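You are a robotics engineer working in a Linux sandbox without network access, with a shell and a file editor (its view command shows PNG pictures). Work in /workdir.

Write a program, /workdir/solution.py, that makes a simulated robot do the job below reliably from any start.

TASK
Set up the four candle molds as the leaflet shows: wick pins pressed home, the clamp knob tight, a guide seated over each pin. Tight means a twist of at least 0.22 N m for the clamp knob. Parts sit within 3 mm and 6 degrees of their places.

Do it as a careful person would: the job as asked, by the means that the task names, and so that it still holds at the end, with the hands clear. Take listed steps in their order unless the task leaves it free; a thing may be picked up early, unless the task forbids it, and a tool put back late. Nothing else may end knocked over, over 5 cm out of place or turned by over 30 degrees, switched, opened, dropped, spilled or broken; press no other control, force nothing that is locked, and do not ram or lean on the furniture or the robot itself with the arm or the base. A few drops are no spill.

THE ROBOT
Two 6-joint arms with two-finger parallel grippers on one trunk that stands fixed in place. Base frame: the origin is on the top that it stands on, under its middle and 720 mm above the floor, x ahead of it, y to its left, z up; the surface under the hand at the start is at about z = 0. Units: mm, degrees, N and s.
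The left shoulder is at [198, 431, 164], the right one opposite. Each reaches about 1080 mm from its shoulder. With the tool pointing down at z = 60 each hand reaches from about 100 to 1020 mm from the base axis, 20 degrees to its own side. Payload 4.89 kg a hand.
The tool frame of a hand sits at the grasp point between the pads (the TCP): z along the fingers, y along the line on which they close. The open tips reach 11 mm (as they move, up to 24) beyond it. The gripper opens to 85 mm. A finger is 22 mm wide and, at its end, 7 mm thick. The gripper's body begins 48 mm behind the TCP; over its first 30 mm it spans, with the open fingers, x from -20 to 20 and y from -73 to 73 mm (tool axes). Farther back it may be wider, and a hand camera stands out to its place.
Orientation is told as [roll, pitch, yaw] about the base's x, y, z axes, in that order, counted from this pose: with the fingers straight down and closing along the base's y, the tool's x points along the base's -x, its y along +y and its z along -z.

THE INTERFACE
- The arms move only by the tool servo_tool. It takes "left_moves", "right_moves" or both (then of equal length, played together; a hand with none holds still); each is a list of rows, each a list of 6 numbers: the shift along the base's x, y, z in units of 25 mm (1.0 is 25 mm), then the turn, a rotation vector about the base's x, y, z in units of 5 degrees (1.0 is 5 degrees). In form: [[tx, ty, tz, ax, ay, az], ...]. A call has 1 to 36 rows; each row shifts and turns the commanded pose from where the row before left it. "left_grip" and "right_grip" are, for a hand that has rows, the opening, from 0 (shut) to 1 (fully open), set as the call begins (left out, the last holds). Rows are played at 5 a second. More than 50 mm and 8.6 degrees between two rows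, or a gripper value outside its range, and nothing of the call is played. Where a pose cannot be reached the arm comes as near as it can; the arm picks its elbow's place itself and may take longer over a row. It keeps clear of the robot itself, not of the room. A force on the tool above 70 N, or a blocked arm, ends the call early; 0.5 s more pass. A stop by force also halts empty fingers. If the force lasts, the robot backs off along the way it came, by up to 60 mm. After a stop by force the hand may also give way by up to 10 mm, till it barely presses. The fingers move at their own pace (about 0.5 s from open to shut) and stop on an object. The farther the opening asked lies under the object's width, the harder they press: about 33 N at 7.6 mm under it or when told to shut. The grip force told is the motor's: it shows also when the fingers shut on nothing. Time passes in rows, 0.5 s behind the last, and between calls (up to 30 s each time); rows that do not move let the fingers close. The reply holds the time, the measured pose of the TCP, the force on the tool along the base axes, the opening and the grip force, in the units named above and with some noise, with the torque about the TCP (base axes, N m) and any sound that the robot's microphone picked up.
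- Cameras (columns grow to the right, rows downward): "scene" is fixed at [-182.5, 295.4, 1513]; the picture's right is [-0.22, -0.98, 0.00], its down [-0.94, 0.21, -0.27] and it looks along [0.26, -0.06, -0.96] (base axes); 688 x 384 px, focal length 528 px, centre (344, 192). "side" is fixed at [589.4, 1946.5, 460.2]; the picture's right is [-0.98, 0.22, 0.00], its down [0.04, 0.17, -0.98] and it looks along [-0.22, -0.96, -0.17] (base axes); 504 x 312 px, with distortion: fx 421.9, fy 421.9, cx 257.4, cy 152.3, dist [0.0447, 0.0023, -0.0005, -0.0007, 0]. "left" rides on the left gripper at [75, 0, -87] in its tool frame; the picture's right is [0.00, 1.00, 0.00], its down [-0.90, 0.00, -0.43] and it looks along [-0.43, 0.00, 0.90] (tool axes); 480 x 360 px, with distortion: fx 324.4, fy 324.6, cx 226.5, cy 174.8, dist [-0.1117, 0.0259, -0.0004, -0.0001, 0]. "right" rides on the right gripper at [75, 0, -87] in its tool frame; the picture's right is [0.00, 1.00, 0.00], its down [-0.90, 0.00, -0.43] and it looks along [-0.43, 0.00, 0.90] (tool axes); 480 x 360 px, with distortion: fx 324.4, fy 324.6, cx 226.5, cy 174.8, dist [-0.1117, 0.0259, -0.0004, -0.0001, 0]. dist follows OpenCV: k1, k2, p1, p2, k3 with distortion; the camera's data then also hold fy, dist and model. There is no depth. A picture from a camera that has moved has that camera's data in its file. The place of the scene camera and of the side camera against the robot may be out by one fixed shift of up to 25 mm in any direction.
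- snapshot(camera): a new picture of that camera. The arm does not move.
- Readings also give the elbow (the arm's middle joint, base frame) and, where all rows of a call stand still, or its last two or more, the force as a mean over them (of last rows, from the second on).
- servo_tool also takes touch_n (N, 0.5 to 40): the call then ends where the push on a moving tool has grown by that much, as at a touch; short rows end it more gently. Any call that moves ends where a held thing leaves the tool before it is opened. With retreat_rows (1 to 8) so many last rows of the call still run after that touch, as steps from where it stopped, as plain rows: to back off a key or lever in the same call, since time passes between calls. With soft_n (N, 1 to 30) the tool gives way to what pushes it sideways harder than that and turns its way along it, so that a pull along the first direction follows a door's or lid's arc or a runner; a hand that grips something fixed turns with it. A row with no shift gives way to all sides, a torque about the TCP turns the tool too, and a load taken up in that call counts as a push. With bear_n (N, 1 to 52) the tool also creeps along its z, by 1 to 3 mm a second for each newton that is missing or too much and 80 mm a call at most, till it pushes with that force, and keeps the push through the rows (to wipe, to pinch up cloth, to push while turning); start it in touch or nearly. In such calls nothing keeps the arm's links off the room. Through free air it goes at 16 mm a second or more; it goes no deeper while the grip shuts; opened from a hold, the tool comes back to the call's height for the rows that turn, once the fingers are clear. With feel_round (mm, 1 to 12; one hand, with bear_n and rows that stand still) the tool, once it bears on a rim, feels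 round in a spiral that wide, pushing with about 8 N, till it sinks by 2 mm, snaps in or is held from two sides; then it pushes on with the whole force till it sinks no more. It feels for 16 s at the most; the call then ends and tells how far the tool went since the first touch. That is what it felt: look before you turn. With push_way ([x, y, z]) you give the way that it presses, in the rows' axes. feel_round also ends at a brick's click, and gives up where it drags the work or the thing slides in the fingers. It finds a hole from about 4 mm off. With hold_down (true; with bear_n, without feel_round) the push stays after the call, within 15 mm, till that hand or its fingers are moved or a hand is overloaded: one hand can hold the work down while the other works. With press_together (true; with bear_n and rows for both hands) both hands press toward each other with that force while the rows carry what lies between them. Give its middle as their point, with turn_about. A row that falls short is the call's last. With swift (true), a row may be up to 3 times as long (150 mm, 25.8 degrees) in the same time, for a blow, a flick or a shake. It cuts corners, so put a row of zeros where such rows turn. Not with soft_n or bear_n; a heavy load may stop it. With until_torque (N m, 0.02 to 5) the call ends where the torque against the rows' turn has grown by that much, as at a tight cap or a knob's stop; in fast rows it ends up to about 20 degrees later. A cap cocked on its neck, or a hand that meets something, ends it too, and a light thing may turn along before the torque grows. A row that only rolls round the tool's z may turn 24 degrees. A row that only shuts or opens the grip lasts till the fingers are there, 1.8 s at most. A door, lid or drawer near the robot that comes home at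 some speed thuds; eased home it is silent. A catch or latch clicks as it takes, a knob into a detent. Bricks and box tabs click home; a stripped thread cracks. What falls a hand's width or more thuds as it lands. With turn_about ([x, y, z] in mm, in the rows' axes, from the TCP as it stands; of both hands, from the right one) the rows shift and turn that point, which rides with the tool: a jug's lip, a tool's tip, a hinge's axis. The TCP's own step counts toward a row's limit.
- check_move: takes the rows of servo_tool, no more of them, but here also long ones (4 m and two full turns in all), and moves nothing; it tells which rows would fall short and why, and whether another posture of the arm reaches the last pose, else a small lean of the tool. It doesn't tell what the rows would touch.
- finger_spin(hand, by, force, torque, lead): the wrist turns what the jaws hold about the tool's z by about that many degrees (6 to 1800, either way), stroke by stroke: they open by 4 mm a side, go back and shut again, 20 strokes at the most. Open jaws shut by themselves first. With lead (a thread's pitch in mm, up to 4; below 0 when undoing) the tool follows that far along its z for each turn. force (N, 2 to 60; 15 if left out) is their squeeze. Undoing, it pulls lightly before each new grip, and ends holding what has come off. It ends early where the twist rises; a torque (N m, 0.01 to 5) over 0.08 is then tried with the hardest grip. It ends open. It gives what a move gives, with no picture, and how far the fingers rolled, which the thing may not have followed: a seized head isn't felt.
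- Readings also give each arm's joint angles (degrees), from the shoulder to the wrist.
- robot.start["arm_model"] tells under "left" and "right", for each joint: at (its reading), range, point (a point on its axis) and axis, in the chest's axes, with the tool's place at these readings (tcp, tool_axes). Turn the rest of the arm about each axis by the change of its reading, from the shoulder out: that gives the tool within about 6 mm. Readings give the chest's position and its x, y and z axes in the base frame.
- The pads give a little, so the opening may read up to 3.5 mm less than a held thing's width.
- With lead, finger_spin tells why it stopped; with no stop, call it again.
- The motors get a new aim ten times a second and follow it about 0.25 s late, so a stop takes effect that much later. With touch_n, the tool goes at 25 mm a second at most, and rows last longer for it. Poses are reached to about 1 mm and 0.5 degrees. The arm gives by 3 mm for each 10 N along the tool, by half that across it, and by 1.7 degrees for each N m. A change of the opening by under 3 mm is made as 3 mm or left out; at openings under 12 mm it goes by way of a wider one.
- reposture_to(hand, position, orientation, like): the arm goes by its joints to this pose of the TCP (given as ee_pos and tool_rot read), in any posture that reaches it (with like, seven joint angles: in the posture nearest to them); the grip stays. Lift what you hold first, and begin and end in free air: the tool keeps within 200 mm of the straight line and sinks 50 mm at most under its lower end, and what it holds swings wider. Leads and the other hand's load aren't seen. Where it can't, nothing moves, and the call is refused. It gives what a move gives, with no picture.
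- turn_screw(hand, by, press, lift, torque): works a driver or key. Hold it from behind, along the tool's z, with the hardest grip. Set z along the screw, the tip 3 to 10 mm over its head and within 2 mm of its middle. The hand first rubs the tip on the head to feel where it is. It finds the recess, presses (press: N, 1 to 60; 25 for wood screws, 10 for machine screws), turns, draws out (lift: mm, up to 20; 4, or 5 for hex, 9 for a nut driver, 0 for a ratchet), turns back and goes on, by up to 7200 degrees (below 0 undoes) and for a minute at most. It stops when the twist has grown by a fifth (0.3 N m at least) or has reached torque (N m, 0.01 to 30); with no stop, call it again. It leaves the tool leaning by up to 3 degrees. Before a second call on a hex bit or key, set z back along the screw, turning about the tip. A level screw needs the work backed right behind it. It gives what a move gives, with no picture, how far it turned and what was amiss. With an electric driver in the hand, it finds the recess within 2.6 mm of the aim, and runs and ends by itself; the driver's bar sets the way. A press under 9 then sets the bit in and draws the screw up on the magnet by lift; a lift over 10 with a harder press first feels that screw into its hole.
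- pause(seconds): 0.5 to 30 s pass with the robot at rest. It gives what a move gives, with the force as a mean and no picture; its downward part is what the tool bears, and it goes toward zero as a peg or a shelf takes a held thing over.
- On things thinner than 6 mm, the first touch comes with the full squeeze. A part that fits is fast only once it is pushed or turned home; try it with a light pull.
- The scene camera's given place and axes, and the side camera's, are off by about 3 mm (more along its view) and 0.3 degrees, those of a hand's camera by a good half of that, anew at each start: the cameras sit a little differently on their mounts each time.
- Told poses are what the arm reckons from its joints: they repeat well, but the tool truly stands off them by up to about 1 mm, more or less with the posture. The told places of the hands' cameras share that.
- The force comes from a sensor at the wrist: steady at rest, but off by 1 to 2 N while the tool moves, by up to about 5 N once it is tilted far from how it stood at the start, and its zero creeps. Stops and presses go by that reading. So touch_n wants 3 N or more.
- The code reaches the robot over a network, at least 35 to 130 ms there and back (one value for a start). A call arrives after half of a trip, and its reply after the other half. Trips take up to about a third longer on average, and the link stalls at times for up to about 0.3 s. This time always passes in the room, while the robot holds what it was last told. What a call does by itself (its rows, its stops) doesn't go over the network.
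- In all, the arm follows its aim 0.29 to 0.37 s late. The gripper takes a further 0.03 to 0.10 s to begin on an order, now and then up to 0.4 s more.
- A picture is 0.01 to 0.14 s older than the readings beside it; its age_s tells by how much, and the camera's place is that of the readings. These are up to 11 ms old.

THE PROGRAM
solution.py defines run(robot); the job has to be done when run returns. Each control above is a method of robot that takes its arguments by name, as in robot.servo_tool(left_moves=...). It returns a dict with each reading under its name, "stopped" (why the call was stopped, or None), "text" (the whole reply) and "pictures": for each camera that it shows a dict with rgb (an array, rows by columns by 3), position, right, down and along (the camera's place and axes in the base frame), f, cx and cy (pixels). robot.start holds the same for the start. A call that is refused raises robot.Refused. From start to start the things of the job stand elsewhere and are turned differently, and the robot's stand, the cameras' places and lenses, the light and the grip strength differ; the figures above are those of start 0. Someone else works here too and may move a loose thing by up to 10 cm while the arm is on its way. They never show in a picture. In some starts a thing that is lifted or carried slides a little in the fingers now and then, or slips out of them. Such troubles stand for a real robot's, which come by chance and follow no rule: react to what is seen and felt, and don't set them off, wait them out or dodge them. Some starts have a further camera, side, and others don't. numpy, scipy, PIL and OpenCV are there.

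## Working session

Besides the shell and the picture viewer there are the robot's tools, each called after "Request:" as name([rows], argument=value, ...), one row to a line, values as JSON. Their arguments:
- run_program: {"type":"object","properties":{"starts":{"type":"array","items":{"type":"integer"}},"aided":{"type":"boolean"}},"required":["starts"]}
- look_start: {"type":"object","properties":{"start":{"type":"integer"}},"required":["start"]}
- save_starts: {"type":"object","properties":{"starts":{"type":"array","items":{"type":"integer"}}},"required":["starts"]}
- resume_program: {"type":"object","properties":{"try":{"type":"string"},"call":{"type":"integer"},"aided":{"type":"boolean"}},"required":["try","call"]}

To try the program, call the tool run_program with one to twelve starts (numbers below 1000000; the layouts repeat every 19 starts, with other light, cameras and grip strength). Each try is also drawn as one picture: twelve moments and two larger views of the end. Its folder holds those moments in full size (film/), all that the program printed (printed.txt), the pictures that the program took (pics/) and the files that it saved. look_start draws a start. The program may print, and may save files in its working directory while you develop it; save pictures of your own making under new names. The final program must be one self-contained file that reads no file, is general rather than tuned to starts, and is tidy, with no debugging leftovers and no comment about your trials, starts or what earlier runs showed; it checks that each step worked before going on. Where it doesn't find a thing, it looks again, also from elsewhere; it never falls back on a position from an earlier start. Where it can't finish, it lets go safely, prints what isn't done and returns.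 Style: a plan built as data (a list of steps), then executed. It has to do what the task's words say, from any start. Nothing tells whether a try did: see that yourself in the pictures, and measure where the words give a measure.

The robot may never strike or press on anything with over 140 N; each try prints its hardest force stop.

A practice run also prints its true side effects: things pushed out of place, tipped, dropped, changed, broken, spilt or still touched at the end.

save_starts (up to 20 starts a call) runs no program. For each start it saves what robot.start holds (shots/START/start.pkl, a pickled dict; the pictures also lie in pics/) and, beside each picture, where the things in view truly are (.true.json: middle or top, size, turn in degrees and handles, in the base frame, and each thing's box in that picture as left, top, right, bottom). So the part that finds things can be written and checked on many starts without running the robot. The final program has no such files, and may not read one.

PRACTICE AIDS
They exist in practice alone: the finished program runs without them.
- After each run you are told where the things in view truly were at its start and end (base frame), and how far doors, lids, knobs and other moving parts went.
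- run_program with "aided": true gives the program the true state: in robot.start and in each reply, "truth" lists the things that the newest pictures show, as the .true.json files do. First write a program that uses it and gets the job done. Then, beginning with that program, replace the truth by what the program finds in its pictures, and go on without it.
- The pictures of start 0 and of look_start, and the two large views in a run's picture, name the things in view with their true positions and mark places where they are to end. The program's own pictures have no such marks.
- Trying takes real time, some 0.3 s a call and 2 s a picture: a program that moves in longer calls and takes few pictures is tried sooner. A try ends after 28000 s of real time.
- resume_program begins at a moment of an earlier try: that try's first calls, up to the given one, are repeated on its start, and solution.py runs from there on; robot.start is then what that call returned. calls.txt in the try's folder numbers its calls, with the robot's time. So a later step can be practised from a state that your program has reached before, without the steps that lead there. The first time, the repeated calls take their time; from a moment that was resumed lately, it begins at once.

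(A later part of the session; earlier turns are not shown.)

```bash
cd /workdir; cat src/00_geometry* src/10_kinematics* src/40_arms*
```

```text
# ---------------------------------------------------------------------------
# Geometry. Poses are 4 x 4 matrices in mm; angles are in degrees.
# ---------------------------------------------------------------------------

UP = np.array([0.0, 0.0, 1.0])
TOOL_DOWN = np.diag([-1.0, 1.0, -1.0, 1.0])


def shift(x=0.0, y=0.0, z=0.0):
    pose = np.eye(4)
    pose[:3, 3] = x, y, z
    return pose


def turn(x=0.0, y=0.0, z=0.0):
    """The pose turned by the rotation vector (x, y, z)."""
    pose = np.eye(4)
    pose[:3, :3] = cv2.Rodrigues(np.radians([x, y, z], dtype=float))[0]
    return pose


def inverse(pose):
    return np.linalg.inv(pose)


def apply(pose, points):
    return np.asarray(points, float) @ pose[:3, :3].T + pose[:3, 3]


def place_of(pose):
    return pose[..., :3, 3]


def yaw_of(pose):
    return np.degrees(np.arctan2(pose[1, 0], pose[0, 0]))


def tilt_of(pose):
    return np.degrees(np.arccos(np.clip(pose[2, 2], -1.0, 1.0)))


def rotation_between(start, end):
    """The rotation vector, in base axes, that leads from one pose to another."""
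    return Rotation.from_matrix(end[:3, :3] @ start[:3, :3].T).as_rotvec(degrees=True)


def wrap(angle, period=360.0):
    return (angle + period / 2) % period - period / 2


def length(vector):
    return np.linalg.norm(vector, axis=-1)


def apart(first, second):
    """The level distance between two poses."""
    return float(length((place_of(first) - place_of(second))[:2]))


def aligned(pose, like, period):
    """The pose turned about its z to be most like another: by a multiple of a period or, if that is 0, freely."""
    off = inverse(pose) @ like
    angle = np.degrees(np.arctan2(off[1, 0] - off[0, 1], off[0, 0] + off[1, 1]))
    return pose @ turn(z=angle - wrap(angle, period) if period else angle)


def misfit(pose, place, period):
    """How far a pose is from a place: across, along the place's z, in tilt and in the turn that shows."""
    off = inverse(place) @ aligned(pose, place, period)
    return np.array([length(off[:2, 3]), abs(off[2, 3]), tilt_of(off), abs(yaw_of(off))])


def tool_at(x, y, z, yaw=0.0, lean=0.0):
    """A tool pose; lean swings the tool about the line on which the fingers close."""
    return shift(x, y, z) @ turn(z=yaw) @ turn(y=lean) @ TOOL_DOWN


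def straight(start, end):
    """A leg: the function that gives the poses at shares of the way, here of the straight one."""
    offset, rotation = place_of(end) - place_of(start), rotation_between(start, end)

    def leg(shares):
        poses = np.tile(np.eye(4), (len(shares), 1, 1))
        poses[:, :3, :3] = Rotation.from_rotvec(np.outer(shares, rotation), degrees=True).as_matrix() @ start[:3, :3]
        poses[:, :3, 3] = place_of(start) + np.outer(shares, offset)
        return poses
    return leg


def along(leg, step, swing, eased=False):
    """Poses on a leg, both ends included, no more than step and swing apart."""
    probe = leg(np.linspace(0.0, 1.0, 13))
    cosines = (np.einsum("nij,nij->n", probe[1:, :3, :3], probe[:-1, :3, :3]) - 1) / 2
    effort = 12 * max(length(np.diff(place_of(probe), axis=0)).max() / step,
                      np.degrees(np.arccos(np.clip(cosines.min(), -1, 1))) / swing)
    shares = np.linspace(0.0, 1.0, max(1, int(np.ceil(effort * (1.5 if eased else 1.0)))) + 1)
    return leg(shares * shares * (3 - 2 * shares) if eased else shares)


def circle(radius, z, x=0.0, y=0.0, corners=40):
    angle = np.arange(corners) * 2 * np.pi / corners
    return np.c_[x + radius * np.cos(angle), y + radius * np.sin(angle), np.full(corners, float(z))]


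def drum(radius, low, high, top_radius=None, x=0.0, y=0.0):
    return np.r_[circle(radius, low, x, y), circle(top_radius or radius, high, x, y)]


def brick(xs, ys, zs):
    return np.array([(x, y, z) for z in zs for x in xs for y in ys], float)


def beads(start, end, radius, count):
    """A row of spheres (x, y, z, radius)."""
    return np.c_[np.linspace(start, end, count), np.full(count, float(radius))]


@dataclass
class Block:
    """An obstacle: a box around its pose's origin, widened in its own x and y by a radius."""
    pose: np.ndarray
    half: tuple
    radius: float = 0.0

    @property
    def corners(self):
        return apply(self.pose, brick((-1, 1), (-1, 1), (-1, 1)) * np.add(self.half, (self.radius, self.radius, 0)))


def block(pose, xs, ys, zs, radius=0.0):
    spans = np.array([xs, ys, zs], float)
    return Block(pose @ shift(*spans.mean(1)), tuple((spans[:, 1] - spans[:, 0]) / 2), radius)


def post(pose, radius, low, high):
    return block(pose, (0, 0), (0, 0), (low, high), radius)


def gap_to_blocks(spheres, blocks, horizon=60.0):
    """The least distance between spheres (..., 4) and blocks, up to the horizon."""
    spheres = spheres.reshape(-1, 4)
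    least = horizon
    for item in blocks:
        extent = np.abs(item.pose[:3, :3]) @ (np.array(item.half) + [item.radius, item.radius, 0.0])
        near = spheres[spheres[:, 2] - spheres[:, 3] < item.pose[2, 3] + extent[2] + least]
        near = near[(np.abs(near[:, :2] - item.pose[:2, 3]) - near[:, 3:] < extent[:2] + least).all(1)]
        if len(near):
            out = np.abs((near[:, :3] - item.pose[:3, 3]) @ item.pose[:3, :3]) - item.half
            side = length(np.maximum(out[:, :2], 0)) + np.minimum(out[:, :2].max(1), 0) - item.radius
            both = np.c_[side, out[:, 2]]
            gaps = length(np.maximum(both, 0)) + np.minimum(both.max(1), 0) - near[:, 3]
            least = min(least, gaps.min())
            if least < 0:
                break
    return least


def gap_between(first, second):
    """The least distance between two sets of spheres (poses, n, 4), pose by pose."""
    ones, others = first[..., :3], second[..., :3]
    squares = (ones ** 2).sum(-1)[:, :, None] + (others ** 2).sum(-1)[:, None] - 2 * ones @ others.swapaxes(1, 2)
    return ((np.sqrt(np.abs(squares)) - second[:, None, :, 3]).min(2) - first[..., 3]).min()


# ---------------------------------------------------------------------------
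# The arms. A posture is (heading, reach, height, pitch, roll, twist): the
# first joint, the wrist's place in the arm's plane, the tool's lean within
# and out of that plane, and the last joint. The left arm mirrors the right.
# ---------------------------------------------------------------------------

UPPER_ARM, FOREARM, WRIST_ASIDE, WRIST_AHEAD, WRIST_TO_TCP = 425.0, 392.0, 134.0, 100.0, 242.0
JOINT_RANGES = np.array([(-165, -90, 20, -60, -62, -171), (165, 107, 161, 265, 62, 171)])
FULL_OPENING = 85.0


def tip_depth(opening):
    """How far the finger tips reach beyond the TCP at this opening."""
    return float(np.sqrt(57.0 ** 2 - (opening / 2 - 5.0) ** 2)) - 32.5


def hand_spheres(opening):
    """Spheres in the tool frame that cover the fingers, the gripper's body, its camera and the box opposite."""
    tip, inner = tip_depth(opening), opening / 2
    rows = [beads((0, 0, -128), (0, 0, -100), 41, 2), beads((0, -24, -70), (0, 24, -70), 25, 3),
            beads((80, -5, -97), (80, 5, -97), 19, 2), beads((45, 0, -128), (62, 0, -114), 15, 2),
            *(beads((-42, -8, z), (-42, 8, z), 16, 2) for z in (-96, -112))]
    for side in (-1, 1):
        for out, back, radius, count in ((3.5, 3.5, 4, 4), (5, 12, 5, 3), (7, 22, 7.5, 2), (9, 34, 9, 2),
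                                         (11, 46, 12, 2), (22, 52, 10, 2)):
            edge = (11 if back < 40 else 17) - radius + 0.5
            y = side * (inner + out)
            rows.append(beads((-edge, y, tip - back), (edge, y, tip - back), radius, count))
        knuckle = side * (44 + 0.18 * opening)
        rows.append(beads((-7, knuckle, -62), (7, knuckle, -62), 16, 2))
        rows.append(beads((-5, knuckle * 0.9, -84), (5, knuckle * 0.9, -84), 17, 2))
    return np.vstack(rows)


def carried(poses, spheres):
    """Spheres given in the tool frame, at each of the tool poses."""
    centres = np.einsum("nij,kj->nki", poses[:, :3, :3], spheres[:, :3]) + poses[:, None, :3, 3]
    return np.concatenate([centres, np.broadcast_to(spheres[:, 3:], centres.shape[:2] + (1,))], 2)


class Kinematics:
    def __init__(self, shoulder):
        self.shoulder = np.array(shoulder, float)
        self.mirror = np.array([1.0, -np.sign(shoulder[1]), 1.0])

    def postures(self, poses):
        """The postures for tool poses; NaN where the wrist is too near the first axis."""
        poses = np.reshape(poses, (-1, 4, 4))
        tool_x, tool_z = poses[:, :3, 0] * self.mirror, poses[:, :3, 2] * self.mirror
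        wrist = (place_of(poses) - self.shoulder) * self.mirror - WRIST_TO_TCP * tool_z
        square = (wrist[:, :2] ** 2).sum(1) - WRIST_ASIDE ** 2
        reach = np.sqrt(np.where(square > 0, square, np.nan))
        heading = np.arctan2(wrist[:, 1], wrist[:, 0]) - np.arctan2(WRIST_ASIDE, reach)
        ahead, aside = self._plane(heading)
        link = np.cross(tool_z, aside)
        link /= length(link)[:, None]
        pitch = np.arctan2(-link[:, 2], (link * ahead).sum(1))
        roll = -np.arcsin(np.clip((tool_z * aside).sum(1), -1, 1))
        twist = np.arctan2((tool_x * np.cross(link, tool_z)).sum(1), -(tool_x * link).sum(1))
        return np.c_[wrap(np.degrees(heading)), reach, wrist[:, 2], np.degrees(np.c_[pitch, roll, twist])]

    @staticmethod
    def _plane(heading):
        cos, sin = np.cos(heading), np.sin(heading)
        return np.c_[cos, sin, 0 * cos], np.c_[-sin, cos, 0 * cos]

    def _frames(self, postures):
        heading, pitch, roll, twist = np.radians(postures[:, [0, 3, 4, 5]]).T[:, :, None]
        ahead, aside = self._plane(heading[:, 0])
        link = np.cos(pitch) * ahead - np.sin(pitch) * UP
        tool_z = -np.cos(roll) * (np.sin(pitch) * ahead + np.cos(pitch) * UP) - np.sin(roll) * aside
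        tool_x = -np.cos(twist) * link + np.sin(twist) * np.cross(link, tool_z)
        wrist = postures[:, 1:2] * ahead + postures[:, 2:3] * UP + WRIST_ASIDE * aside
        return ahead, aside, link, tool_x, tool_z, wrist

    def poses(self, postures):
        _, _, _, tool_x, tool_z, wrist = self._frames(np.reshape(postures, (-1, 6)))
        poses = np.tile(np.eye(4), (len(wrist), 1, 1))
        poses[:, :3, 0], poses[:, :3, 2] = tool_x * self.mirror, tool_z * self.mirror
        poses[:, :3, 1] = np.cross(poses[:, :3, 2], poses[:, :3, 0])
        poses[:, :3, 3] = (wrist + WRIST_TO_TCP * tool_z) * self.mirror + self.shoulder
        return poses

    def links(self, postures, checked=True):
        """Spheres (postures, n, 4) on each of the arm's parts; None beyond the joints."""
        postures = np.reshape(postures, (-1, 6))
        if not np.isfinite(postures).all():
            return None
        ahead, aside, link, _, tool_z, wrist = self._frames(postures)
        end = wrist - WRIST_AHEAD * link - WRIST_ASIDE * aside
        out, high = (end * ahead).sum(1), end[:, 2]
        bend = np.arccos(np.clip((out ** 2 + high ** 2 - UPPER_ARM ** 2 - FOREARM ** 2)
                                 / (2 * UPPER_ARM * FOREARM), -1, 1))
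        slope = np.arctan2(out, high) - np.arctan2(FOREARM * np.sin(bend), UPPER_ARM + FOREARM * np.cos(bend))
        joints = np.c_[postures[:, 0], np.degrees(np.c_[slope, bend, slope + bend]), postures[:, 4:]]
        joints[:, 3] -= postures[:, 3]
        if checked and ((joints < JOINT_RANGES[0]) | (joints > JOINT_RANGES[1])).any():
            return None
        elbow = UPPER_ARM * (np.sin(slope)[:, None] * ahead + np.cos(slope)[:, None] * UP)
        zero = 0 * elbow

        def rod(start, stop, radius, count):
            centres = np.linspace(start, stop, count, axis=1) * self.mirror + self.shoulder
            return np.concatenate([centres, np.full(centres.shape[:2] + (1,), float(radius))], 2)

        cap = [186 * aside + 38 * (np.cos(angle) * ahead - np.sin(angle) * UP)
               for angle in np.radians(range(0, 181, 30))]
        return {
            "shoulder cap": np.concatenate([rod(point, point, 24, 1) for point in cap], 1),
            "column": rod(zero - 130 * UP, zero + 15 * UP, 62, 5),
            "upper arm": np.concatenate([rod(75 * aside, 156 * aside, 62, 3),
                                         rod(138 * aside, elbow + 138 * aside, 51, 11)[:, 1:-1],
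                                         rod(elbow + 15 * aside, elbow + 145 * aside, 62, 4)], 1),
            "forearm": rod(elbow + 7 * aside, end + 7 * aside, 42, 11)[:, 1:],
            "wrist": np.concatenate([rod(end - 15 * aside, end + 100 * aside, 42, 4),
                                     rod(wrist - 115 * link, wrist - 35 * link, 42, 3),
                                     rod(wrist - 15 * tool_z, wrist + 75 * tool_z, 42, 3)], 1)}


# ---------------------------------------------------------------------------
# Moving one arm, and finding ways for it that keep clear of everything.
# ---------------------------------------------------------------------------

MAST = [post(np.eye(4), 48, 0, 60), block(np.eye(4), (-90, 65), (-25, 25), (70, 108)),
        block(shift(z=100) @ turn(y=-15), (-36, 36), (-36, 36), (0, 1000))]
CRUISE_FLOOR = 160.0        # a travelling hand and its load clear the pins, even if the load slides
LOW_FLOORS = 40.0, 58.0, 98.0
HUBS = (560, 420), (430, 520), (650, 520), (340, 460)   # reaches and heights of the wrist for detours
SLIDE = 12.0                # a travelling load needs so much more room under it than beside it
SELF_GAP = 41.0             # the arm keeps this far from its own column and upper arm
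ELBOW_GAP = 20.0            # its elbow this far from the mast
TABLE_GAP = 25.0            # and its wrist this far over the table


class Trouble(Exception):
    """A step did not go as it should."""


class NoWay(Trouble):
    """An arm can't get to a pose."""


def short_row(reply):
    """The number of the first row that a reply says is out of reach; 0 if there is none."""
    found = re.search(r"\(row (\d+):", reply["text"])
    return int(found[1]) if found else 0


class Arm:
    def __init__(self, robot, name):
        self.robot, self.name = robot, name
        first_axis = robot.start["arm_model"][name]["point"][0]
        self.kinematics = Kinematics(np.add(first_axis, robot.start["chest position"]))
        self.snapped = False        # whether something was heard to snap home since it last took a thing
        self.note(robot.start)
        self.aim = self.pose
        self.barred = []            # postures that the robot has said it can't take
        self.tint = None            # of the table, as its camera shows it
        self.mount = np.eye(4)      # the correction of its camera's told place
        self.calibrated = False
        self.held = None            # the thing in its fingers
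        self.hold = None            # the way in which it has taken that thing
        self.grip = np.eye(4)       # that thing's pose in the tool frame
        self.source = None          # the tool's pose at which it took it
        self.attitude = np.eye(4)   # the pose on a level spot in which it can put that thing down

    def note(self, reply):
        def reading(key):
            return np.array(reply[f"{self.name}_{key}"], float)
        self.pose = shift(*reading("ee_pos"))
        self.pose[:3, :3] = Rotation.from_euler("xyz", reading("tool_rot"), degrees=True).as_matrix()
        self.pose = self.pose @ TOOL_DOWN
        self.opening = float(reading("grip_width"))
        self.force = reading("mean force" if f"{self.name}_mean force" in reply else "ft_force")
        self.snapped |= any(line.startswith("heard") and "snap" in line for line in reply["text"].splitlines())
        self.reply = reply

    def play(self, poses, opening=None, **options):
        """Sends the hand through the poses; returns why it was stopped, or None."""
        poses = list(poses)
        if opening is not None:
            options[f"{self.name}_grip"] = float(np.clip(opening / FULL_OPENING, 0.0, 1.0))
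        for first in range(0, len(poses), 36):
            stretch = [self.aim] + poses[first:first + 36]
            rows = [np.r_[(place_of(end) - place_of(start)) / 25, rotation_between(start, end) / 5].round(5).tolist()
                    for start, end in zip(stretch, stretch[1:])]
            moves = {f"{self.name}_moves": rows}
            if len(rows) > 5 and "bear_n" not in options:
                self.check_reach(self.robot.check_move(**moves), stretch)
            self.note(self.robot.servo_tool(**moves, **options))
            self.aim = self.pose if self.reply["stopped"] or short_row(self.reply) else stretch[-1]
            if self.reply["stopped"]: log("   stop", self.name, self.reply["stopped"][:90], self.opening, desc(self.pose @ TOOL_DOWN), self.force, self.reply["clock"])  #dev
            if "hear" in self.reply["text"] or "sound" in self.reply["text"]: log("   SOUND", [l for l in self.reply["text"].splitlines() if "hear" in l or "sound" in l], self.reply["clock"])  #dev
            self.check_load()
            self.check_reach(self.reply, stretch)
            if self.reply["stopped"]:
                return self.reply["stopped"]
        return None

    def check_reach(self, reply, poses):
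        if row := short_row(reply):
            log("   SHORT", self.name, "stopped" in reply and "clock" in reply, [l for l in reply["text"].splitlines() if "(row" in l], self.kinematics.postures(poses[row]).round())  #dev
            self.barred.append(self.kinematics.postures(poses[row])[0])
            raise NoWay(f"the {self.name} arm can't go where it is sent")

    def check_load(self):
        """Notices a lost load; fingers that have closed to the opening asked for are empty."""
        if self.held and (self.opening < self.hold.squeeze + 1.0 or "left the tool" in (self.reply["stopped"] or "")):
            thing, self.held = self.held, None
            thing.put("lost", self.pose @ self.grip)
            raise Trouble(f"the {thing.kind.name} has left the {self.name} hand")

    def feel_to(self, pose, force, step=5.0):
        """Goes straight toward a pose until the hand meets a force; returns whether it did."""
        return bool(self.play(along(straight(self.aim, pose), step, 4)[1:], touch_n=force))

    def settle(self, pose):
        """Takes out what the hand stands off a pose that it has been sent to, in free air."""
        for _ in range(3):
            off = place_of(pose) - place_of(self.pose)
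            if length(off[:2]) < 0.6 and abs(off[2]) < 0.8 and length(rotation_between(self.pose, pose)) < 0.45:
                break
            self.aim = self.pose
            self.play([*along(straight(self.pose, pose), 10, 4)[1:], pose])
        self.aim = pose

    def stay(self, rows=2, opening=None, **options):
        return self.play([self.aim] * rows, opening, **options)

    def follow(self, legs, opening=None):
        """Runs along legs through free air, easing to a halt after each."""
        step, swing = (30.0, 6.0) if self.held else (42.0, 7.5)
        poses = []
        for leg in legs:
            stretch = along(leg, step, swing, eased=True)
            poses += [*stretch[1:], stretch[-1]]
        stopped = self.play(poses + (poses[-1:] or [self.aim] * 3), opening)
        if stopped:
            raise Trouble(f"the {self.name} arm was stopped: {stopped}")

    def spheres(self, poses, opening, load=None):
        """Groups of spheres on the arm at tool poses; None if it can't take them all."""
        poses = np.reshape(poses, (-1, 4, 4))
        postures = self.kinematics.postures(poses)
        groups = self.kinematics.links(postures)
        if (groups is None or (np.abs(np.diff(postures[:, 5])) > 180).any()
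                or any((np.abs(postures - other)[:, :3] < (2.5, 25, 25)).all(1).any() for other in self.barred)):
            return None
        groups["hand"] = carried(poses, hand_spheres(opening))
        groups["load"] = carried(poses, np.zeros((0, 4)) if load is None else load)
        return groups

    def body(self, pose):
        """All the spheres of the arm and its load at one pose."""
        postures = self.kinematics.postures(pose)
        parts = [*(self.kinematics.links(postures, checked=False)).values(),
                 carried(pose[None], hand_spheres(self.opening))]
        return np.concatenate(parts + ([carried(pose[None], self.load())] if self.held else []), 1)

    def column(self):
        """The spheres of the part of it that never moves."""
        return beads(self.kinematics.shoulder - 130 * UP, self.kinematics.shoulder + 15 * UP, 62, 5)[None]

    def load(self):
        return self.held.kind.spheres(self.grip) if self.held else None


class ImaginedArm(Arm):
    """A copy of an arm that moves in thought only."""

    def __init__(self, arm):
        vars(self).update(vars(arm))

    def play(self, poses, opening=None, **options):
        self.pose = self.aim = list(poses)[-1]
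        self.opening = self.opening if opening is None else opening


class Space:
    """What one arm has to keep clear of, with its fingers at an opening and a load in them."""

    def __init__(self, arm, blocks, other, opening, load):
        self.arm, self.blocks, self.other, self.opening, self.load = arm, blocks, other, opening, load

    def room(self, poses, near=False):
        """The room to spare at these poses. Near its work, the hand may come close and the load may touch."""
        groups = self.arm.spheres(poses, self.opening, self.load)
        if groups is None:
            return -np.inf
        hand, load = groups["hand"], groups["load"]
        front = np.concatenate([hand, groups["wrist"]], 1)
        limbs = np.concatenate([groups["upper arm"], groups["forearm"], groups["wrist"]], 1)
        trunk = np.concatenate([groups["column"], groups["upper arm"]], 1)
        tests = [lambda: 10 * (hand[..., 2] - hand[..., 3]).min(),
                 lambda: (limbs[..., 2] - limbs[..., 3]).min() - TABLE_GAP,
                 lambda: gap_to_blocks(hand, self.blocks) - (2 if near else 14),
                 lambda: gap_to_blocks(np.concatenate([limbs, groups["shoulder cap"]], 1), self.blocks) - 8,
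                 lambda: gap_to_blocks(np.concatenate([hand, limbs], 1), MAST) - 6,
                 lambda: gap_to_blocks(groups["upper arm"], MAST) - ELBOW_GAP,
                 lambda: gap_between(front, trunk) - SELF_GAP,
                 lambda: gap_between(groups["forearm"], groups["column"]) - SELF_GAP,
                 lambda: gap_between(np.concatenate([hand, load, limbs], 1), self.other) - SELF_GAP]
        if load.size:
            tests += [lambda: gap_between(load, trunk) - 8,
                      lambda: gap_to_blocks(load, MAST) if near else
                      gap_to_blocks(np.r_[load, load - (0, 0, SLIDE, 0)], MAST + self.blocks) - 16]
        least = np.inf
        for test in tests:
            least = min(least, test())
            if least < 0:
                break
        return least

    def passable(self, leg, near=False):
        poses = along(leg, 10.0 if near else 16.0, 5.0)
        return all(self.room(poses[::stride], near) >= 0 for stride in ((6, 1) if len(poses) > 18 else (1,)))

    def swing(self, start, end):
        """The leg on which the arm's posture changes evenly."""
        first, last = self.arm.kinematics.postures(np.array([start, end]))
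        return lambda shares: self.arm.kinematics.poses(first + np.outer(shares, last - first))

    def lowest(self, pose):
        """The height of the lowest point of the hand and its load."""
        groups = (carried(pose[None], spheres)
                  for spheres in (hand_spheres(self.opening), self.load) if spheres is not None)
        return min((group[..., 2] - group[..., 3]).min() for group in groups)

    def exits(self, pose):
        """Ways from a pose up to cruising height, each as its corner poses."""
        outward = (place_of(pose) - self.arm.kinematics.shoulder) * (1, 1, 0)
        back = -pose[:3, 2] / max(-pose[2, 2], 0.3)
        for rise in CRUISE_FLOOR - self.lowest(pose) + np.array([0, 130, 250]):
            if rise < 3:
                yield [pose]
                continue
            yield [pose, shift(z=rise) @ pose]
            if pose[2, 2] > -0.95:
                yield [pose, shift(z=rise) @ aligned(shift(*place_of(pose)) @ TOOL_DOWN, pose, 0)]
            for clear in (60, 100):
                if clear < rise:
                    middle, aside = shift(*clear * back) @ pose, 90 if length(outward) < 550 else -90
                    yield [pose, middle, shift(*outward * aside / length(outward) + (rise - clear) * UP) @ middle]

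    def open_exits(self, pose, most=3):
        ways = (way for way in self.exits(pose)
                if self.room(way[-1], near=len(way) == 1) >= 0
                and all(self.passable(straight(a, b), near=True) for a, b in zip(way, way[1:])))
        return list(itertools.islice(ways, most))

    def hubs(self, pose, most=4):
        """Upright poses high over the table to which the arm can swing from this one."""
        heading, *_, twist = self.arm.kinematics.postures(pose)[0]
        hubs = self.arm.kinematics.poses(np.array([(heading + aside, reach, height, 0, 0, twist)
                                                   for aside in (0, -25, 25, -50, 50) for reach, height in HUBS]))
        return list(itertools.islice((hub for hub in hubs if self.passable(self.swing(pose, hub))), most))

    def low_way(self, start, end):
        """Legs that keep a load close over the table, so that it would not fall far; None if none are clear."""
        across = np.cross(UP, place_of(end) - place_of(start)) / max(apart(start, end), 1.0)
        for floor in (floor for floor in LOW_FLOORS if floor > self.lowest(end) - 22):
            first, last = (shift(z=max(0.0, floor - self.lowest(pose))) @ pose for pose in (start, end))
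            up, down = straight(start, first), straight(last, end)
            if not (self.passable(up, near=True) and self.passable(down, near=True)):
                continue
            middle = self.swing(first, last)(np.array([0.5]))[0]
            for vias in [[]] + [[shift(*aside * across) @ middle] for aside in (60, -60, 120, -120, 190, -190)]:
                swings = [self.swing(a, b) for a, b in zip([first, *vias], [*vias, last])]
                if all(self.room(via) >= 0 for via in vias) and all(map(self.passable, swings)):
                    return [up, *swings, down]
        return None

    def way(self, start, end):
        """Legs from one pose to another; None if no clear ones are found."""
        if apart(start, end) < 40 and length(rotation_between(start, end)) < 20:
            if self.passable(straight(start, end), near=True):
                return [straight(start, end)]
        if self.arm.held and not isinstance(self.arm, ImaginedArm) and (legs := self.low_way(start, end)):
            return legs
        escapes = (way for way in self.exits(start) if self.room(way[-1]) >= 0)
        ends = self.open_exits(start) or list(itertools.islice(escapes, 1)), self.open_exits(end)
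        for by_hubs in (False, True):
            outs, backs = ([(way, [hub]) for way in ways for hub in self.hubs(way[-1])][:6] if by_hubs
                           else [(way, []) for way in ways] for ways in ends)
            for first, last in sorted(itertools.product(range(len(outs)), range(len(backs))), key=sum):
                (out, out_hub), (back, back_hub) = outs[first], backs[last]
                stations = [out[-1], *out_hub, *back_hub, back[-1]]
                swings = [self.swing(a, b) for a, b in zip(stations, stations[1:])]
                if self.passable(swings[len(out_hub)]):
                    return ([straight(a, b) for a, b in zip(out, out[1:])] + swings
                            + [straight(a, b) for a, b in zip(back[::-1], back[-2::-1])])
        return None
```

```bash
cd /workdir; cat src/30_parts* src/60_bench*
```

```text
# ---------------------------------------------------------------------------
# The parts. Each one's frame lies in the middle of its underside.
# ---------------------------------------------------------------------------

POCKETS = [(42.0, 42.0), (-42.0, 42.0), (-42.0, -42.0), (42.0, -42.0)]
RACK_SLOTS = [shift(x, 0, 5) for x in (-60.0, -20.0, 20.0, 60.0)]
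PIN_LENGTH, STUD_TOP = 115.0, 124.0
PIN_AXIS = np.outer(np.linspace(0, PIN_LENGTH, 60), UP)
END_OVER_END = shift(z=PIN_LENGTH) @ turn(x=180)


def lobe(index):
    angle = np.radians(np.linspace(-14, 14, 7))
    radius = 17.15 + 1.45 * np.cos(6 * angle)
    line = np.r_[np.c_[radius * np.cos(angle), radius * np.sin(angle)], [(0.0, 0.0)]]
    return apply(turn(z=60 * index), np.r_[np.c_[line, np.full(8, 13.0)], np.c_[line, np.full(8, 26.0)]])


BASE = Shape([Solid(brick((-85, 85), (-85, 85), (17.9, 18)), "slate"), Solid(brick((-85, 85), (-85, 85), (0, 17.9))),
              Solid(drum(4.5, 18, STUD_TOP))])
OPEN_POCKETS = [Shape([], [Rim(27.6, (x, y, 18), "dark")]) for x, y in POCKETS]
SEAL = Shape([Solid(drum(27, 0, 14), "red"), Solid(drum(21.3, 14, 23, 19.8), "red")])
FALLEN_SEAL = SEAL + Shape([], [Rim(19.8, (0, 0, 23.01), "either"), Rim(3.0, (0, 0, 23.01), "dark")])
TUBE = Shape([Solid(drum(24, 0, 74.9)), Solid(drum(27, 60, 65), "either")], [Rim(21.8, (0, 0, 75), "dark")])
FALLEN_TUBE = Shape([Solid(drum(24, 0.1, 74.9), "shaded"), Solid(drum(27, 60, 65), "shaded")],
                    [Rim(22.05, (0, 0, z), "either") for z in (0, 75)])
PLATE = Shape([Solid(brick((-75, 75), (-75, 75), (0, 5)), "dark"), Solid(drum(13, 5, 23))],
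              [rim for x, y in POCKETS for rim in bore(25, x, y, 0.01, 5, "light")])
KNOB_HEAD = Shape([Solid(lobe(index), "green") for index in range(6)] + [Solid(drum(15.9, 13, 26), "green")])
KNOB = KNOB_HEAD + Shape([Solid(drum(9.8, 0, 13))])
FALLEN_KNOB = KNOB_HEAD + Shape([Solid(drum(9.8, 0, 13), "yellow")], [Rim(4.0, (0, 0, -0.01), "dark")])
GUIDE = Shape([Solid(brick((-28, 28), (-6, 6), (7.5, 19)), "yellow"), Solid(drum(8, 7.5, 19), "yellow")],
              [Rim(2.3, (0, 0, 19.1), "dark")])
FALLEN_GUIDE = GUIDE + Shape([Solid(brick((x - 3, x + 3), (-6, 6), (0, 7.5)), "yellow") for x in (-18, 18)])
RACK = Shape([Solid(brick((-80, 80), (-25, 25), (0, 5)), "wood"), Solid(brick((-80, 80), (-15, 15), (5, 35)), "wood")])
PIN = Shape([Solid(drum(2, 0, PIN_LENGTH), "either")])


def finger_bodies(opening):
    """Convex bodies in the tool frame that cover the fingers as the hand's camera sees them."""
    tip, inner, knuckle = tip_depth(opening), opening / 2, 44 + 0.18 * opening
    pad = brick((-11, 11.5), (inner, inner + 8), (tip - 38, tip))
    heel = np.r_[brick((-11, 12), (inner + 4, inner + 11), (tip - 9,)),
                 brick((-14, 14.5), (inner, inner + 15), (tip - 38,))]
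    links = np.r_[brick((-18, 19), (inner - 1, inner + 20), (tip - 38,)),
                  brick((-18, 19), (min(inner, 12) - 1, knuckle + 14), (-75,))]
    return [body * (1, side, 1) for body in (pad, heel, links) for side in (-1, 1)]


@dataclass(frozen=True)
class Hold:
    """A way to take a part: the pads close toward a point at a height on its axis, the tips a depth beyond it."""
    width: float
    squeeze: float          # the opening asked for
    height: float
    depth: float
    yaws: tuple             # of the tool, against the part
    leans: tuple = (0,)     # away from the part's top, to either side
    rolls: tuple = (0,)     # a quarter turn makes the fingers close along the part's axis
    swivels: bool = False   # whether the part would swing in the fingers unless it hangs upright

    def grasps(self):
        """The tool's poses in the part's frame."""
        leans, reach = sorted({*self.leans, *np.negative(self.leans)}), shift(z=self.depth - tip_depth(self.width))
        return np.array([tool_at(0, 0, self.height, yaw, lean) @ turn(x=roll) @ reach
                         for lean, yaw, roll in itertools.product(leans, self.yaws, self.rolls)])

    @property
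    def tips(self):
        """The corners of the closed finger tips in the tool frame."""
        return brick((-11, 11), (-self.width / 2 - 7, self.width / 2 + 7), (tip_depth(self.width),))


@dataclass(frozen=True)
class Mark:
    """A patch of a material that shows from above at a height: a rounded rectangle, perhaps with holes."""
    material: str
    height: float
    half: tuple
    radius: float = 0.0
    holes: tuple = ()       # (x, y, radius) each

    def zones(self, points):
        """Which of these level points lie on the patch, and which in a band around it."""
        out = np.abs(points) - self.half
        depth = length(np.maximum(out, 0)) + np.minimum(out.max(-1), 0) - self.radius
        inside = depth <= 0
        for x, y, radius in self.holes:
            inside &= length(points - (x, y)) > radius
        return inside, abs(depth - 6) < 3.5


@dataclass(frozen=True, eq=False)
class Rest:
    """A way in which a part lies on the table, and the marks by which it then shows."""
    marks: tuple
    period: float = 0.0     # the turn about the vertical after which it looks the same; 0 if it is round
    lookalikes: tuple = ()  # turns about the vertical that only a fit of the shape tells apart
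    attitude: np.ndarray = field(default_factory=lambda: np.eye(4))


@dataclass(frozen=True, eq=False)
class Kind:
    name: str
    count: int
    material: str
    shapes: tuple           # its edges when it stands upright, and then those for any other pose
    boxes: tuple            # the room it takes: (xs, ys, zs, radius) each
    rests: tuple            # the first is the upright one
    holds: tuple = ()       # the first is the one for fitting it
    on_side: float = 90.0   # the tilt at which it is let go on its side; less for one that would roll over

    @property
    def period(self):
        return self.rests[0].period

    @property
    def shape(self):
        return self.shapes[-1]

    def shape_at(self, pose):
        return self.shapes[0 if tilt_of(pose) < 15 else -1]

    def middle(self, pose):
        return apply(pose, self.shape.middle)

    def resting(self, up):
        """Its pose on a level spot when this direction of its own points up."""
        pose = np.eye(4)
        pose[:3, :3] = Rotation.align_vectors([UP], [up])[0].as_matrix()
        return shift(*-self.middle(pose)[:2], -(self.shape.corners @ up).min()) @ pose

    def blocks(self, pose):
        return [block(pose, *box) for box in self.boxes]

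    def spheres(self, pose):
        """Small spheres that fill it, at this pose."""
        points = []
        for xs, ys, zs, radius in self.boxes:
            spans = np.array([xs, ys, zs], float) + np.outer((radius, radius, 0), (-1, 1))
            grid = brick(*(np.linspace(low, high, 2 + int((high - low) / 20)) for low, high in spans))
            if radius:
                grid[:, :2] *= np.minimum(1, radius / np.maximum(length(grid[:, :2]), 1e-6))[:, None]
            points.append(grid)
        points = apply(pose, np.vstack(points))
        return np.c_[points, np.zeros(len(points))]


def round_box(radius, low, high):
    return (0, 0), (0, 0), (low, high), radius


def square_box(x, y, low, high):
    return (-x, x), (-y, y), (low, high), 0


ANY_YAW, BOSS_FLATS = tuple(range(0, 360, 15)), tuple(np.arange(0, 360, 22.5))
KNOB_FLATS, KNOB_LOBES = tuple(range(0, 360, 60)), tuple(range(30, 360, 60))
FROM_ABOVE, FROM_ASIDE, FROM_BELOW = (0, 15, 30, 45, 55, 65, 72), (45, 55, 65, 75, 90, 105), (120, 135, 150, 165, 180)
ENDWISE = (ANY_YAW, (0,), (-90, 90))
POCKET_HOLES = tuple((x, y, 27) for x, y in POCKETS)

base = Kind("mold base", 1, "slate", (BASE,), (square_box(85, 85, 0, 18), round_box(4.5, 18, STUD_TOP)),
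            (Rest((Mark("slate", 18, (84, 84), 0, POCKET_HOLES),), 90),))
rack = Kind("pin rack", 1, "wood", (RACK,), (square_box(80, 25, 0, 5), square_box(80, 15, 5, 35)),
            (Rest((Mark("wood", 20, (80, 22)),), 180),))
seal = Kind("rubber seal", 4, "red", (SEAL, FALLEN_SEAL), (round_box(27, 0, 14), round_box(21.3, 14, 23)),
            (Rest((Mark("red", 14, (0, 0), 26),)),),
            (Hold(53, 43, 14, 6, ANY_YAW), Hold(53, 43, 12, 6, ANY_YAW, FROM_ABOVE),
             Hold(53, 43, 8, 6, ANY_YAW, FROM_ASIDE[3:] + (114, 128) + FROM_BELOW[1:]),
             Hold(23, 13, 11.5, 0, *ENDWISE)), on_side=58.0)
pin = Kind("wick pin", 4, "wire", (PIN,), (round_box(2, 0, PIN_LENGTH),), (Rest(()),),
           (Hold(4, 0, 69, 24.4, ANY_YAW),
            *(Hold(4, 0, height, 4, ANY_YAW, (30, *FROM_ASIDE, 115, 125, 135, 150)) for height in (57.5, 82, 33))))
tube = Kind("mold tube", 4, "tubing", (TUBE, FALLEN_TUBE), (round_box(24, 0, 75), round_box(27, 60, 65)),
            (Rest((Mark("hollow", 75, (0, 0), 20), Mark("metal", 71, (0, 0), 27, ((0, 0, 21),)))),
             Rest((Mark("metal", 30, (36, 23)),), 360, (180,), shift(-37.5, 0, 24) @ turn(y=87.2))),
            (Hold(54, 42, 62.5, 12, ANY_YAW, swivels=True), Hold(54, 42, 62.5, 12, ANY_YAW, FROM_ABOVE, swivels=True),
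             Hold(48, 36, 38, 10, ANY_YAW, (57, *FROM_ASIDE[2:], *FROM_BELOW[:3])),
             Hold(48, 36, 12, 12, ANY_YAW, FROM_BELOW[3:]), Hold(75, 63, 37.5, -8, *ENDWISE)))
plate = Kind("clamp plate", 1, "black", (PLATE,), (square_box(75, 75, 0, 5), round_box(13, 5, 23)),
             (Rest((Mark("black", 5, (74, 74), 0, POCKET_HOLES),), 90),),
             (Hold(24, 0, 15, 7.5, BOSS_FLATS), Hold(24, 0, 21, 5, BOSS_FLATS, FROM_ABOVE[1:4])))
knob = Kind("clamp knob", 1, "green or brass", (KNOB, FALLEN_KNOB), (round_box(18.6, 13, 26), round_box(10, 0, 13)),
            (Rest((Mark("green", 21, (0, 0), 17),), 60, (20, -20)),),
            (Hold(34, 20, 20, 10, KNOB_FLATS), Hold(34, 20, 20, 8, KNOB_FLATS, FROM_ABOVE),
             Hold(37, 22, 20, 8, KNOB_LOBES, FROM_ABOVE + FROM_ASIDE + FROM_BELOW), Hold(26, 14, 13, 4, *ENDWISE)))
guide = Kind("pin guide", 4, "yellow", (GUIDE, FALLEN_GUIDE), (square_box(28, 8, 0, 19),),
             (Rest((Mark("yellow", 14, (27, 6.5)),), 180),),
             (Hold(56, 46, 13, 7, (90, 270)), Hold(56, 46, 14, 6, (90, 270), FROM_ABOVE + FROM_ASIDE + FROM_BELOW),
              Hold(16, 5, 14, 7, (0, 180), FROM_ABOVE + FROM_BELOW[3:]),
              Hold(11.5, 0, 13.25, 5, (0, 180), *ENDWISE[1:])))
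KINDS = (base, rack, plate, seal, tube, knob, guide, pin)


@dataclass(eq=False)
class Thing:
    kind: Kind
    state: str = "lost"         # lost, missing (searched for in vain), loose, held or fitted
    carrier: "Thing" = None     # the thing that it sits in and moves with
    relative: np.ndarray = None
    site: int = None            # the pocket that it is fitted in or over
    fast: bool = False          # whether it is pressed or screwed home

    @property
    def pose(self):
        """Where it is or, if it is lost, where it was last; None if it was never seen."""
        return self.relative if self.carrier is None else self.carrier.pose @ self.relative

    @property
    def shape(self):
        return self.kind.shape_at(self.pose)

    @property
    def middle(self):
        return self.kind.middle(self.pose)

    def put(self, state, pose, carrier=None, site=None):
        self.state, self.carrier, self.site = state, carrier, site
        self.relative = pose if carrier is None else inverse(carrier.pose) @ pose
# ---------------------------------------------------------------------------
# The bench: what is known of it, and the two arms' travel over it.
# ---------------------------------------------------------------------------

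# Postures (heading, reach, height) in which an arm waits while the other works.
PARKING = [(-110, 400, 460), (-70, 380, 460), (-150, 400, 460), (-40, 400, 460), (-20, 380, 480), (-5, 380, 480),
           (-10, 600, 480), (-10, 330, 600), (15, 600, 500)]
# The back of the table, where other things stand, and the wall behind it.
BACK = [block(np.eye(4), (640, 900), (-2000, 2000), (0, 135)), block(np.eye(4), (790, 900), (-2000, 2000), (0, 1500))]
# The wall beyond the table's right end, and the window in it.
SIDE = [block(np.eye(4), (-900, 900), (-2000, -90), (0, 1500)), block(np.eye(4), (-900, -60), (-2000, -48), (0, 1500))]
FOOT, MAST_FOOT = Solid(drum(78, 0, 135)), Solid(drum(50, 0, 70))
BALL = np.r_[circle(0.7, -0.7, corners=8), circle(1, 0, corners=8), circle(0.7, 0.7, corners=8), [UP, -UP]]


class Bench:
    def __init__(self, robot):
        self.robot = robot
        self.arms = [Arm(robot, "left"), Arm(robot, "right")]
        self.things = [Thing(kind) for kind in KINDS for _ in range(kind.count)]
        self.base, self.rack = self.of(base)[0], self.of(rack)[0]
        self.leaflet = None
        body = self.arms[1].body(self.arms[1].pose)[0]
        self.span = (min(-LEAST_REACH, (body[:, 1] - body[:, 3]).min() + 70), 900.0)    # of the table in y
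        self.views = []                 # the pictures of the survey
        self.doubts = []                # places that have to be looked at closely
        self.shunned = []               # tool poses at which a hand has met something
        self.reviewed = False

    def other(self, arm):
        return self.arms[arm is self.arms[0]]

    def of(self, kind, *states):
        return [thing for thing in self.things if thing.kind is kind and (thing.state in states or not states)]

    def lost(self):
        return [thing for thing in self.things if thing.state == "lost"]

    def standing(self):
        return [thing for thing in self.things if thing.state in ("loose", "fitted")]

    def fitted(self, kind, site):
        return next((thing for thing in self.of(kind, "fitted") if thing.site == site), None)

    def imagined(self, *members):
        """A copy of the bench on which to try things out in thought, and the copies of these arms or things."""
        twins = {thing: copy.copy(thing) for thing in self.things} | {arm: ImaginedArm(arm) for arm in self.arms}
        bench = copy.copy(self)
        bench.things, bench.arms = [twins[thing] for thing in self.things], [twins[arm] for arm in self.arms]
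        bench.base, bench.rack = twins[self.base], twins[self.rack]
        for thing in bench.things:
            thing.carrier = twins.get(thing.carrier)
        for arm in bench.arms:
            arm.held = twins.get(arm.held)
        return bench, *(twins[member] for member in members)

    def without(self, *things):
        """The bench as it would be with some things gone."""
        bench, *gone = self.imagined(*things)
        bench.things = [thing for thing in bench.things if thing not in gone]
        return bench

    def shape_of(self, thing):
        """A thing's shape together with all that sits in it."""
        shape = thing.shape
        for other in self.standing():
            if other.carrier is thing:
                shape += (other.shape.hiding() if other.kind is pin else other.shape).moved(other.relative)
        if thing is self.base:
            shape = sum((rim for site, rim in enumerate(OPEN_POCKETS) if not self.fitted(seal, site)), shape)
        return shape

    def solids(self, ignore=None):
        """What is known to stand on the table, each solid with its pose, but for one thing and what sits in it."""
        fixtures = [(FOOT, shift(*arm.kinematics.shoulder[:2])) for arm in self.arms] + [(MAST_FOOT, np.eye(4))]
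        if self.leaflet is not None:
            fixtures.append((LEAFLET.solids[0], self.leaflet))
        return fixtures + [(solid, thing.pose) for thing in self.standing() for solid in thing.shape.solids
                           if ignore is None or ignore not in (thing, thing.carrier)]

    def on_table(self, points):
        x, y = points[..., 0], points[..., 1]
        return (TABLE_FRONT < x) & (x < TABLE_BACK) & (self.span[0] < y) & (y < self.span[1])

    def shuns(self, pose):
        return any(length(place_of(pose) - place_of(other)) < 20 and length(rotation_between(pose, other)) < 25
                   for other in self.shunned)

    def mishap(self, pose, what):
        """The trouble to raise where a hand has met something on its way to a pose."""
        self.shunned.append(pose)
        self.doubts.append(place_of(pose) * (1, 1, 0))
        return Trouble(what)

    def blocks(self, ignore=()):
        if self.leaflet is None:
            leaflet = block(shift(500) @ turn(y=LEAFLET_LEAN), (0, 30), (-2000, 2000), (0, LEAFLET_LENGTH))
        else:
            leaflet = block(self.leaflet, (0, 30), (-LEAFLET_HALF - 2, LEAFLET_HALF + 2), (0, LEAFLET_LENGTH))
        return (BACK + [replace(item, pose=shift(y=self.span[0]) @ item.pose) for item in SIDE] + [leaflet]
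                + [item for thing in self.standing() if thing not in ignore for item in thing.kind.blocks(thing.pose)])

    def space(self, arm, opening=None, ignore=(), other_at=None):
        """The room for an arm; unless the other's pose is given, that one is taken to make way."""
        other = self.other(arm)
        return Space(arm, self.blocks(ignore), other.column() if other_at is None else other.body(other_at),
                     arm.opening if opening is None else opening, arm.load())

    def parkings(self, arm):
        """The poses in which this arm can wait clear of the room."""
        space = self.space(arm)
        poses = arm.kinematics.poses(np.array([(*posture, 0, 0, posture[0] / 3) for posture in PARKING], float))
        return (pose for pose in poses if space.room(pose) >= 0)

    def go(self, arm, pose, opening=None, then=()):
        """Brings the hand to a pose; the other arm first makes way for that and for the poses to follow."""
        other = self.other(arm)
        alone = self.space(arm, opening)
        if alone.room(pose, near=True) < 0 or alone.way(arm.aim, pose) is None:
            raise NoWay(f"the {arm.name} hand has no room where it is to go")
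        for attempt in range(2):
            for parked in itertools.chain([other.aim], self.parkings(other)):
                space = self.space(arm, opening, other_at=parked)
                if Space(arm, [], space.other, space.opening, space.load).room([pose, *then], near=True) < 0:
                    continue
                legs = space.way(arm.aim, pose)
                aside = ([] if parked is other.aim
                         else legs and self.space(other, other_at=arm.aim).way(other.aim, parked))
                if legs and aside is not None:
                    if aside:
                        other.follow(aside)
                    return self.arrive(arm, legs, opening, then)
            if attempt == 0:
                self.park(arm)
        raise NoWay(f"the {arm.name} arm finds no clear way")

    def arrive(self, arm, legs, opening, then):
        """Runs along legs; where work is to follow, the last one down among the parts is felt along."""
        above, pose = legs[-1](np.array([0.0, 1.0]))
        guarded = len(then) > 0 and above[2, 3] > pose[2, 3] + 15
        arm.follow(legs[:-1] if guarded else legs, opening)
        if guarded and arm.play(along(legs[-1], 5, 4)[1:], touch_n=10):
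            arm.follow([straight(arm.aim, above)])
            raise self.mishap(then[0], f"the {arm.name} hand met something on its way down")
        arm.settle(pose)

    def can_go(self, arm, pose, then=(), opening=None):
        bench, arm = self.imagined(arm)
        try:
            bench.go(arm, pose, opening, then)
        except NoWay:
            return False
        return True

    def park(self, arm):
        space = self.space(arm, other_at=self.other(arm).aim)
        legs = next(filter(None, (space.way(arm.aim, pose) for pose in self.parkings(arm))), None)
        if legs:
            arm.follow(legs)

    def look(self, arm):
        """A picture from the hand's camera, without the robot."""
        reply = self.robot.snapshot(camera=arm.name)
        LOG["truth"] = reply.get("truth")  #dev
        picture = reply["pictures"][arm.name]
        if arm.tint is None:
            arm.tint = table_tint(picture)
        view, other = View(picture, arm.tint, arm.mount), self.other(arm)
        links = arm.kinematics.links(arm.kinematics.postures(arm.pose), checked=False)
        spheres = np.r_[links["column"][0], links["upper arm"][0], other.body(other.pose)[0]]
        spheres = spheres[(spheres[:, 2] > 130) & (spheres[:, 3] > 14) & (view.local(spheres[:, :3])[:, 2] > 0)]
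        view.blind = (view.silhouette([apply(arm.pose, body) for body in finger_bodies(arm.opening)], 4)
                      | view.silhouette([sphere[:3] + sphere[3] * BALL for sphere in spheres])
                      | view.silhouette([item.corners for item in MAST[1:]]))
        view.arm = arm
        keep(self, arm, view, picture)  #dev
        return view
```

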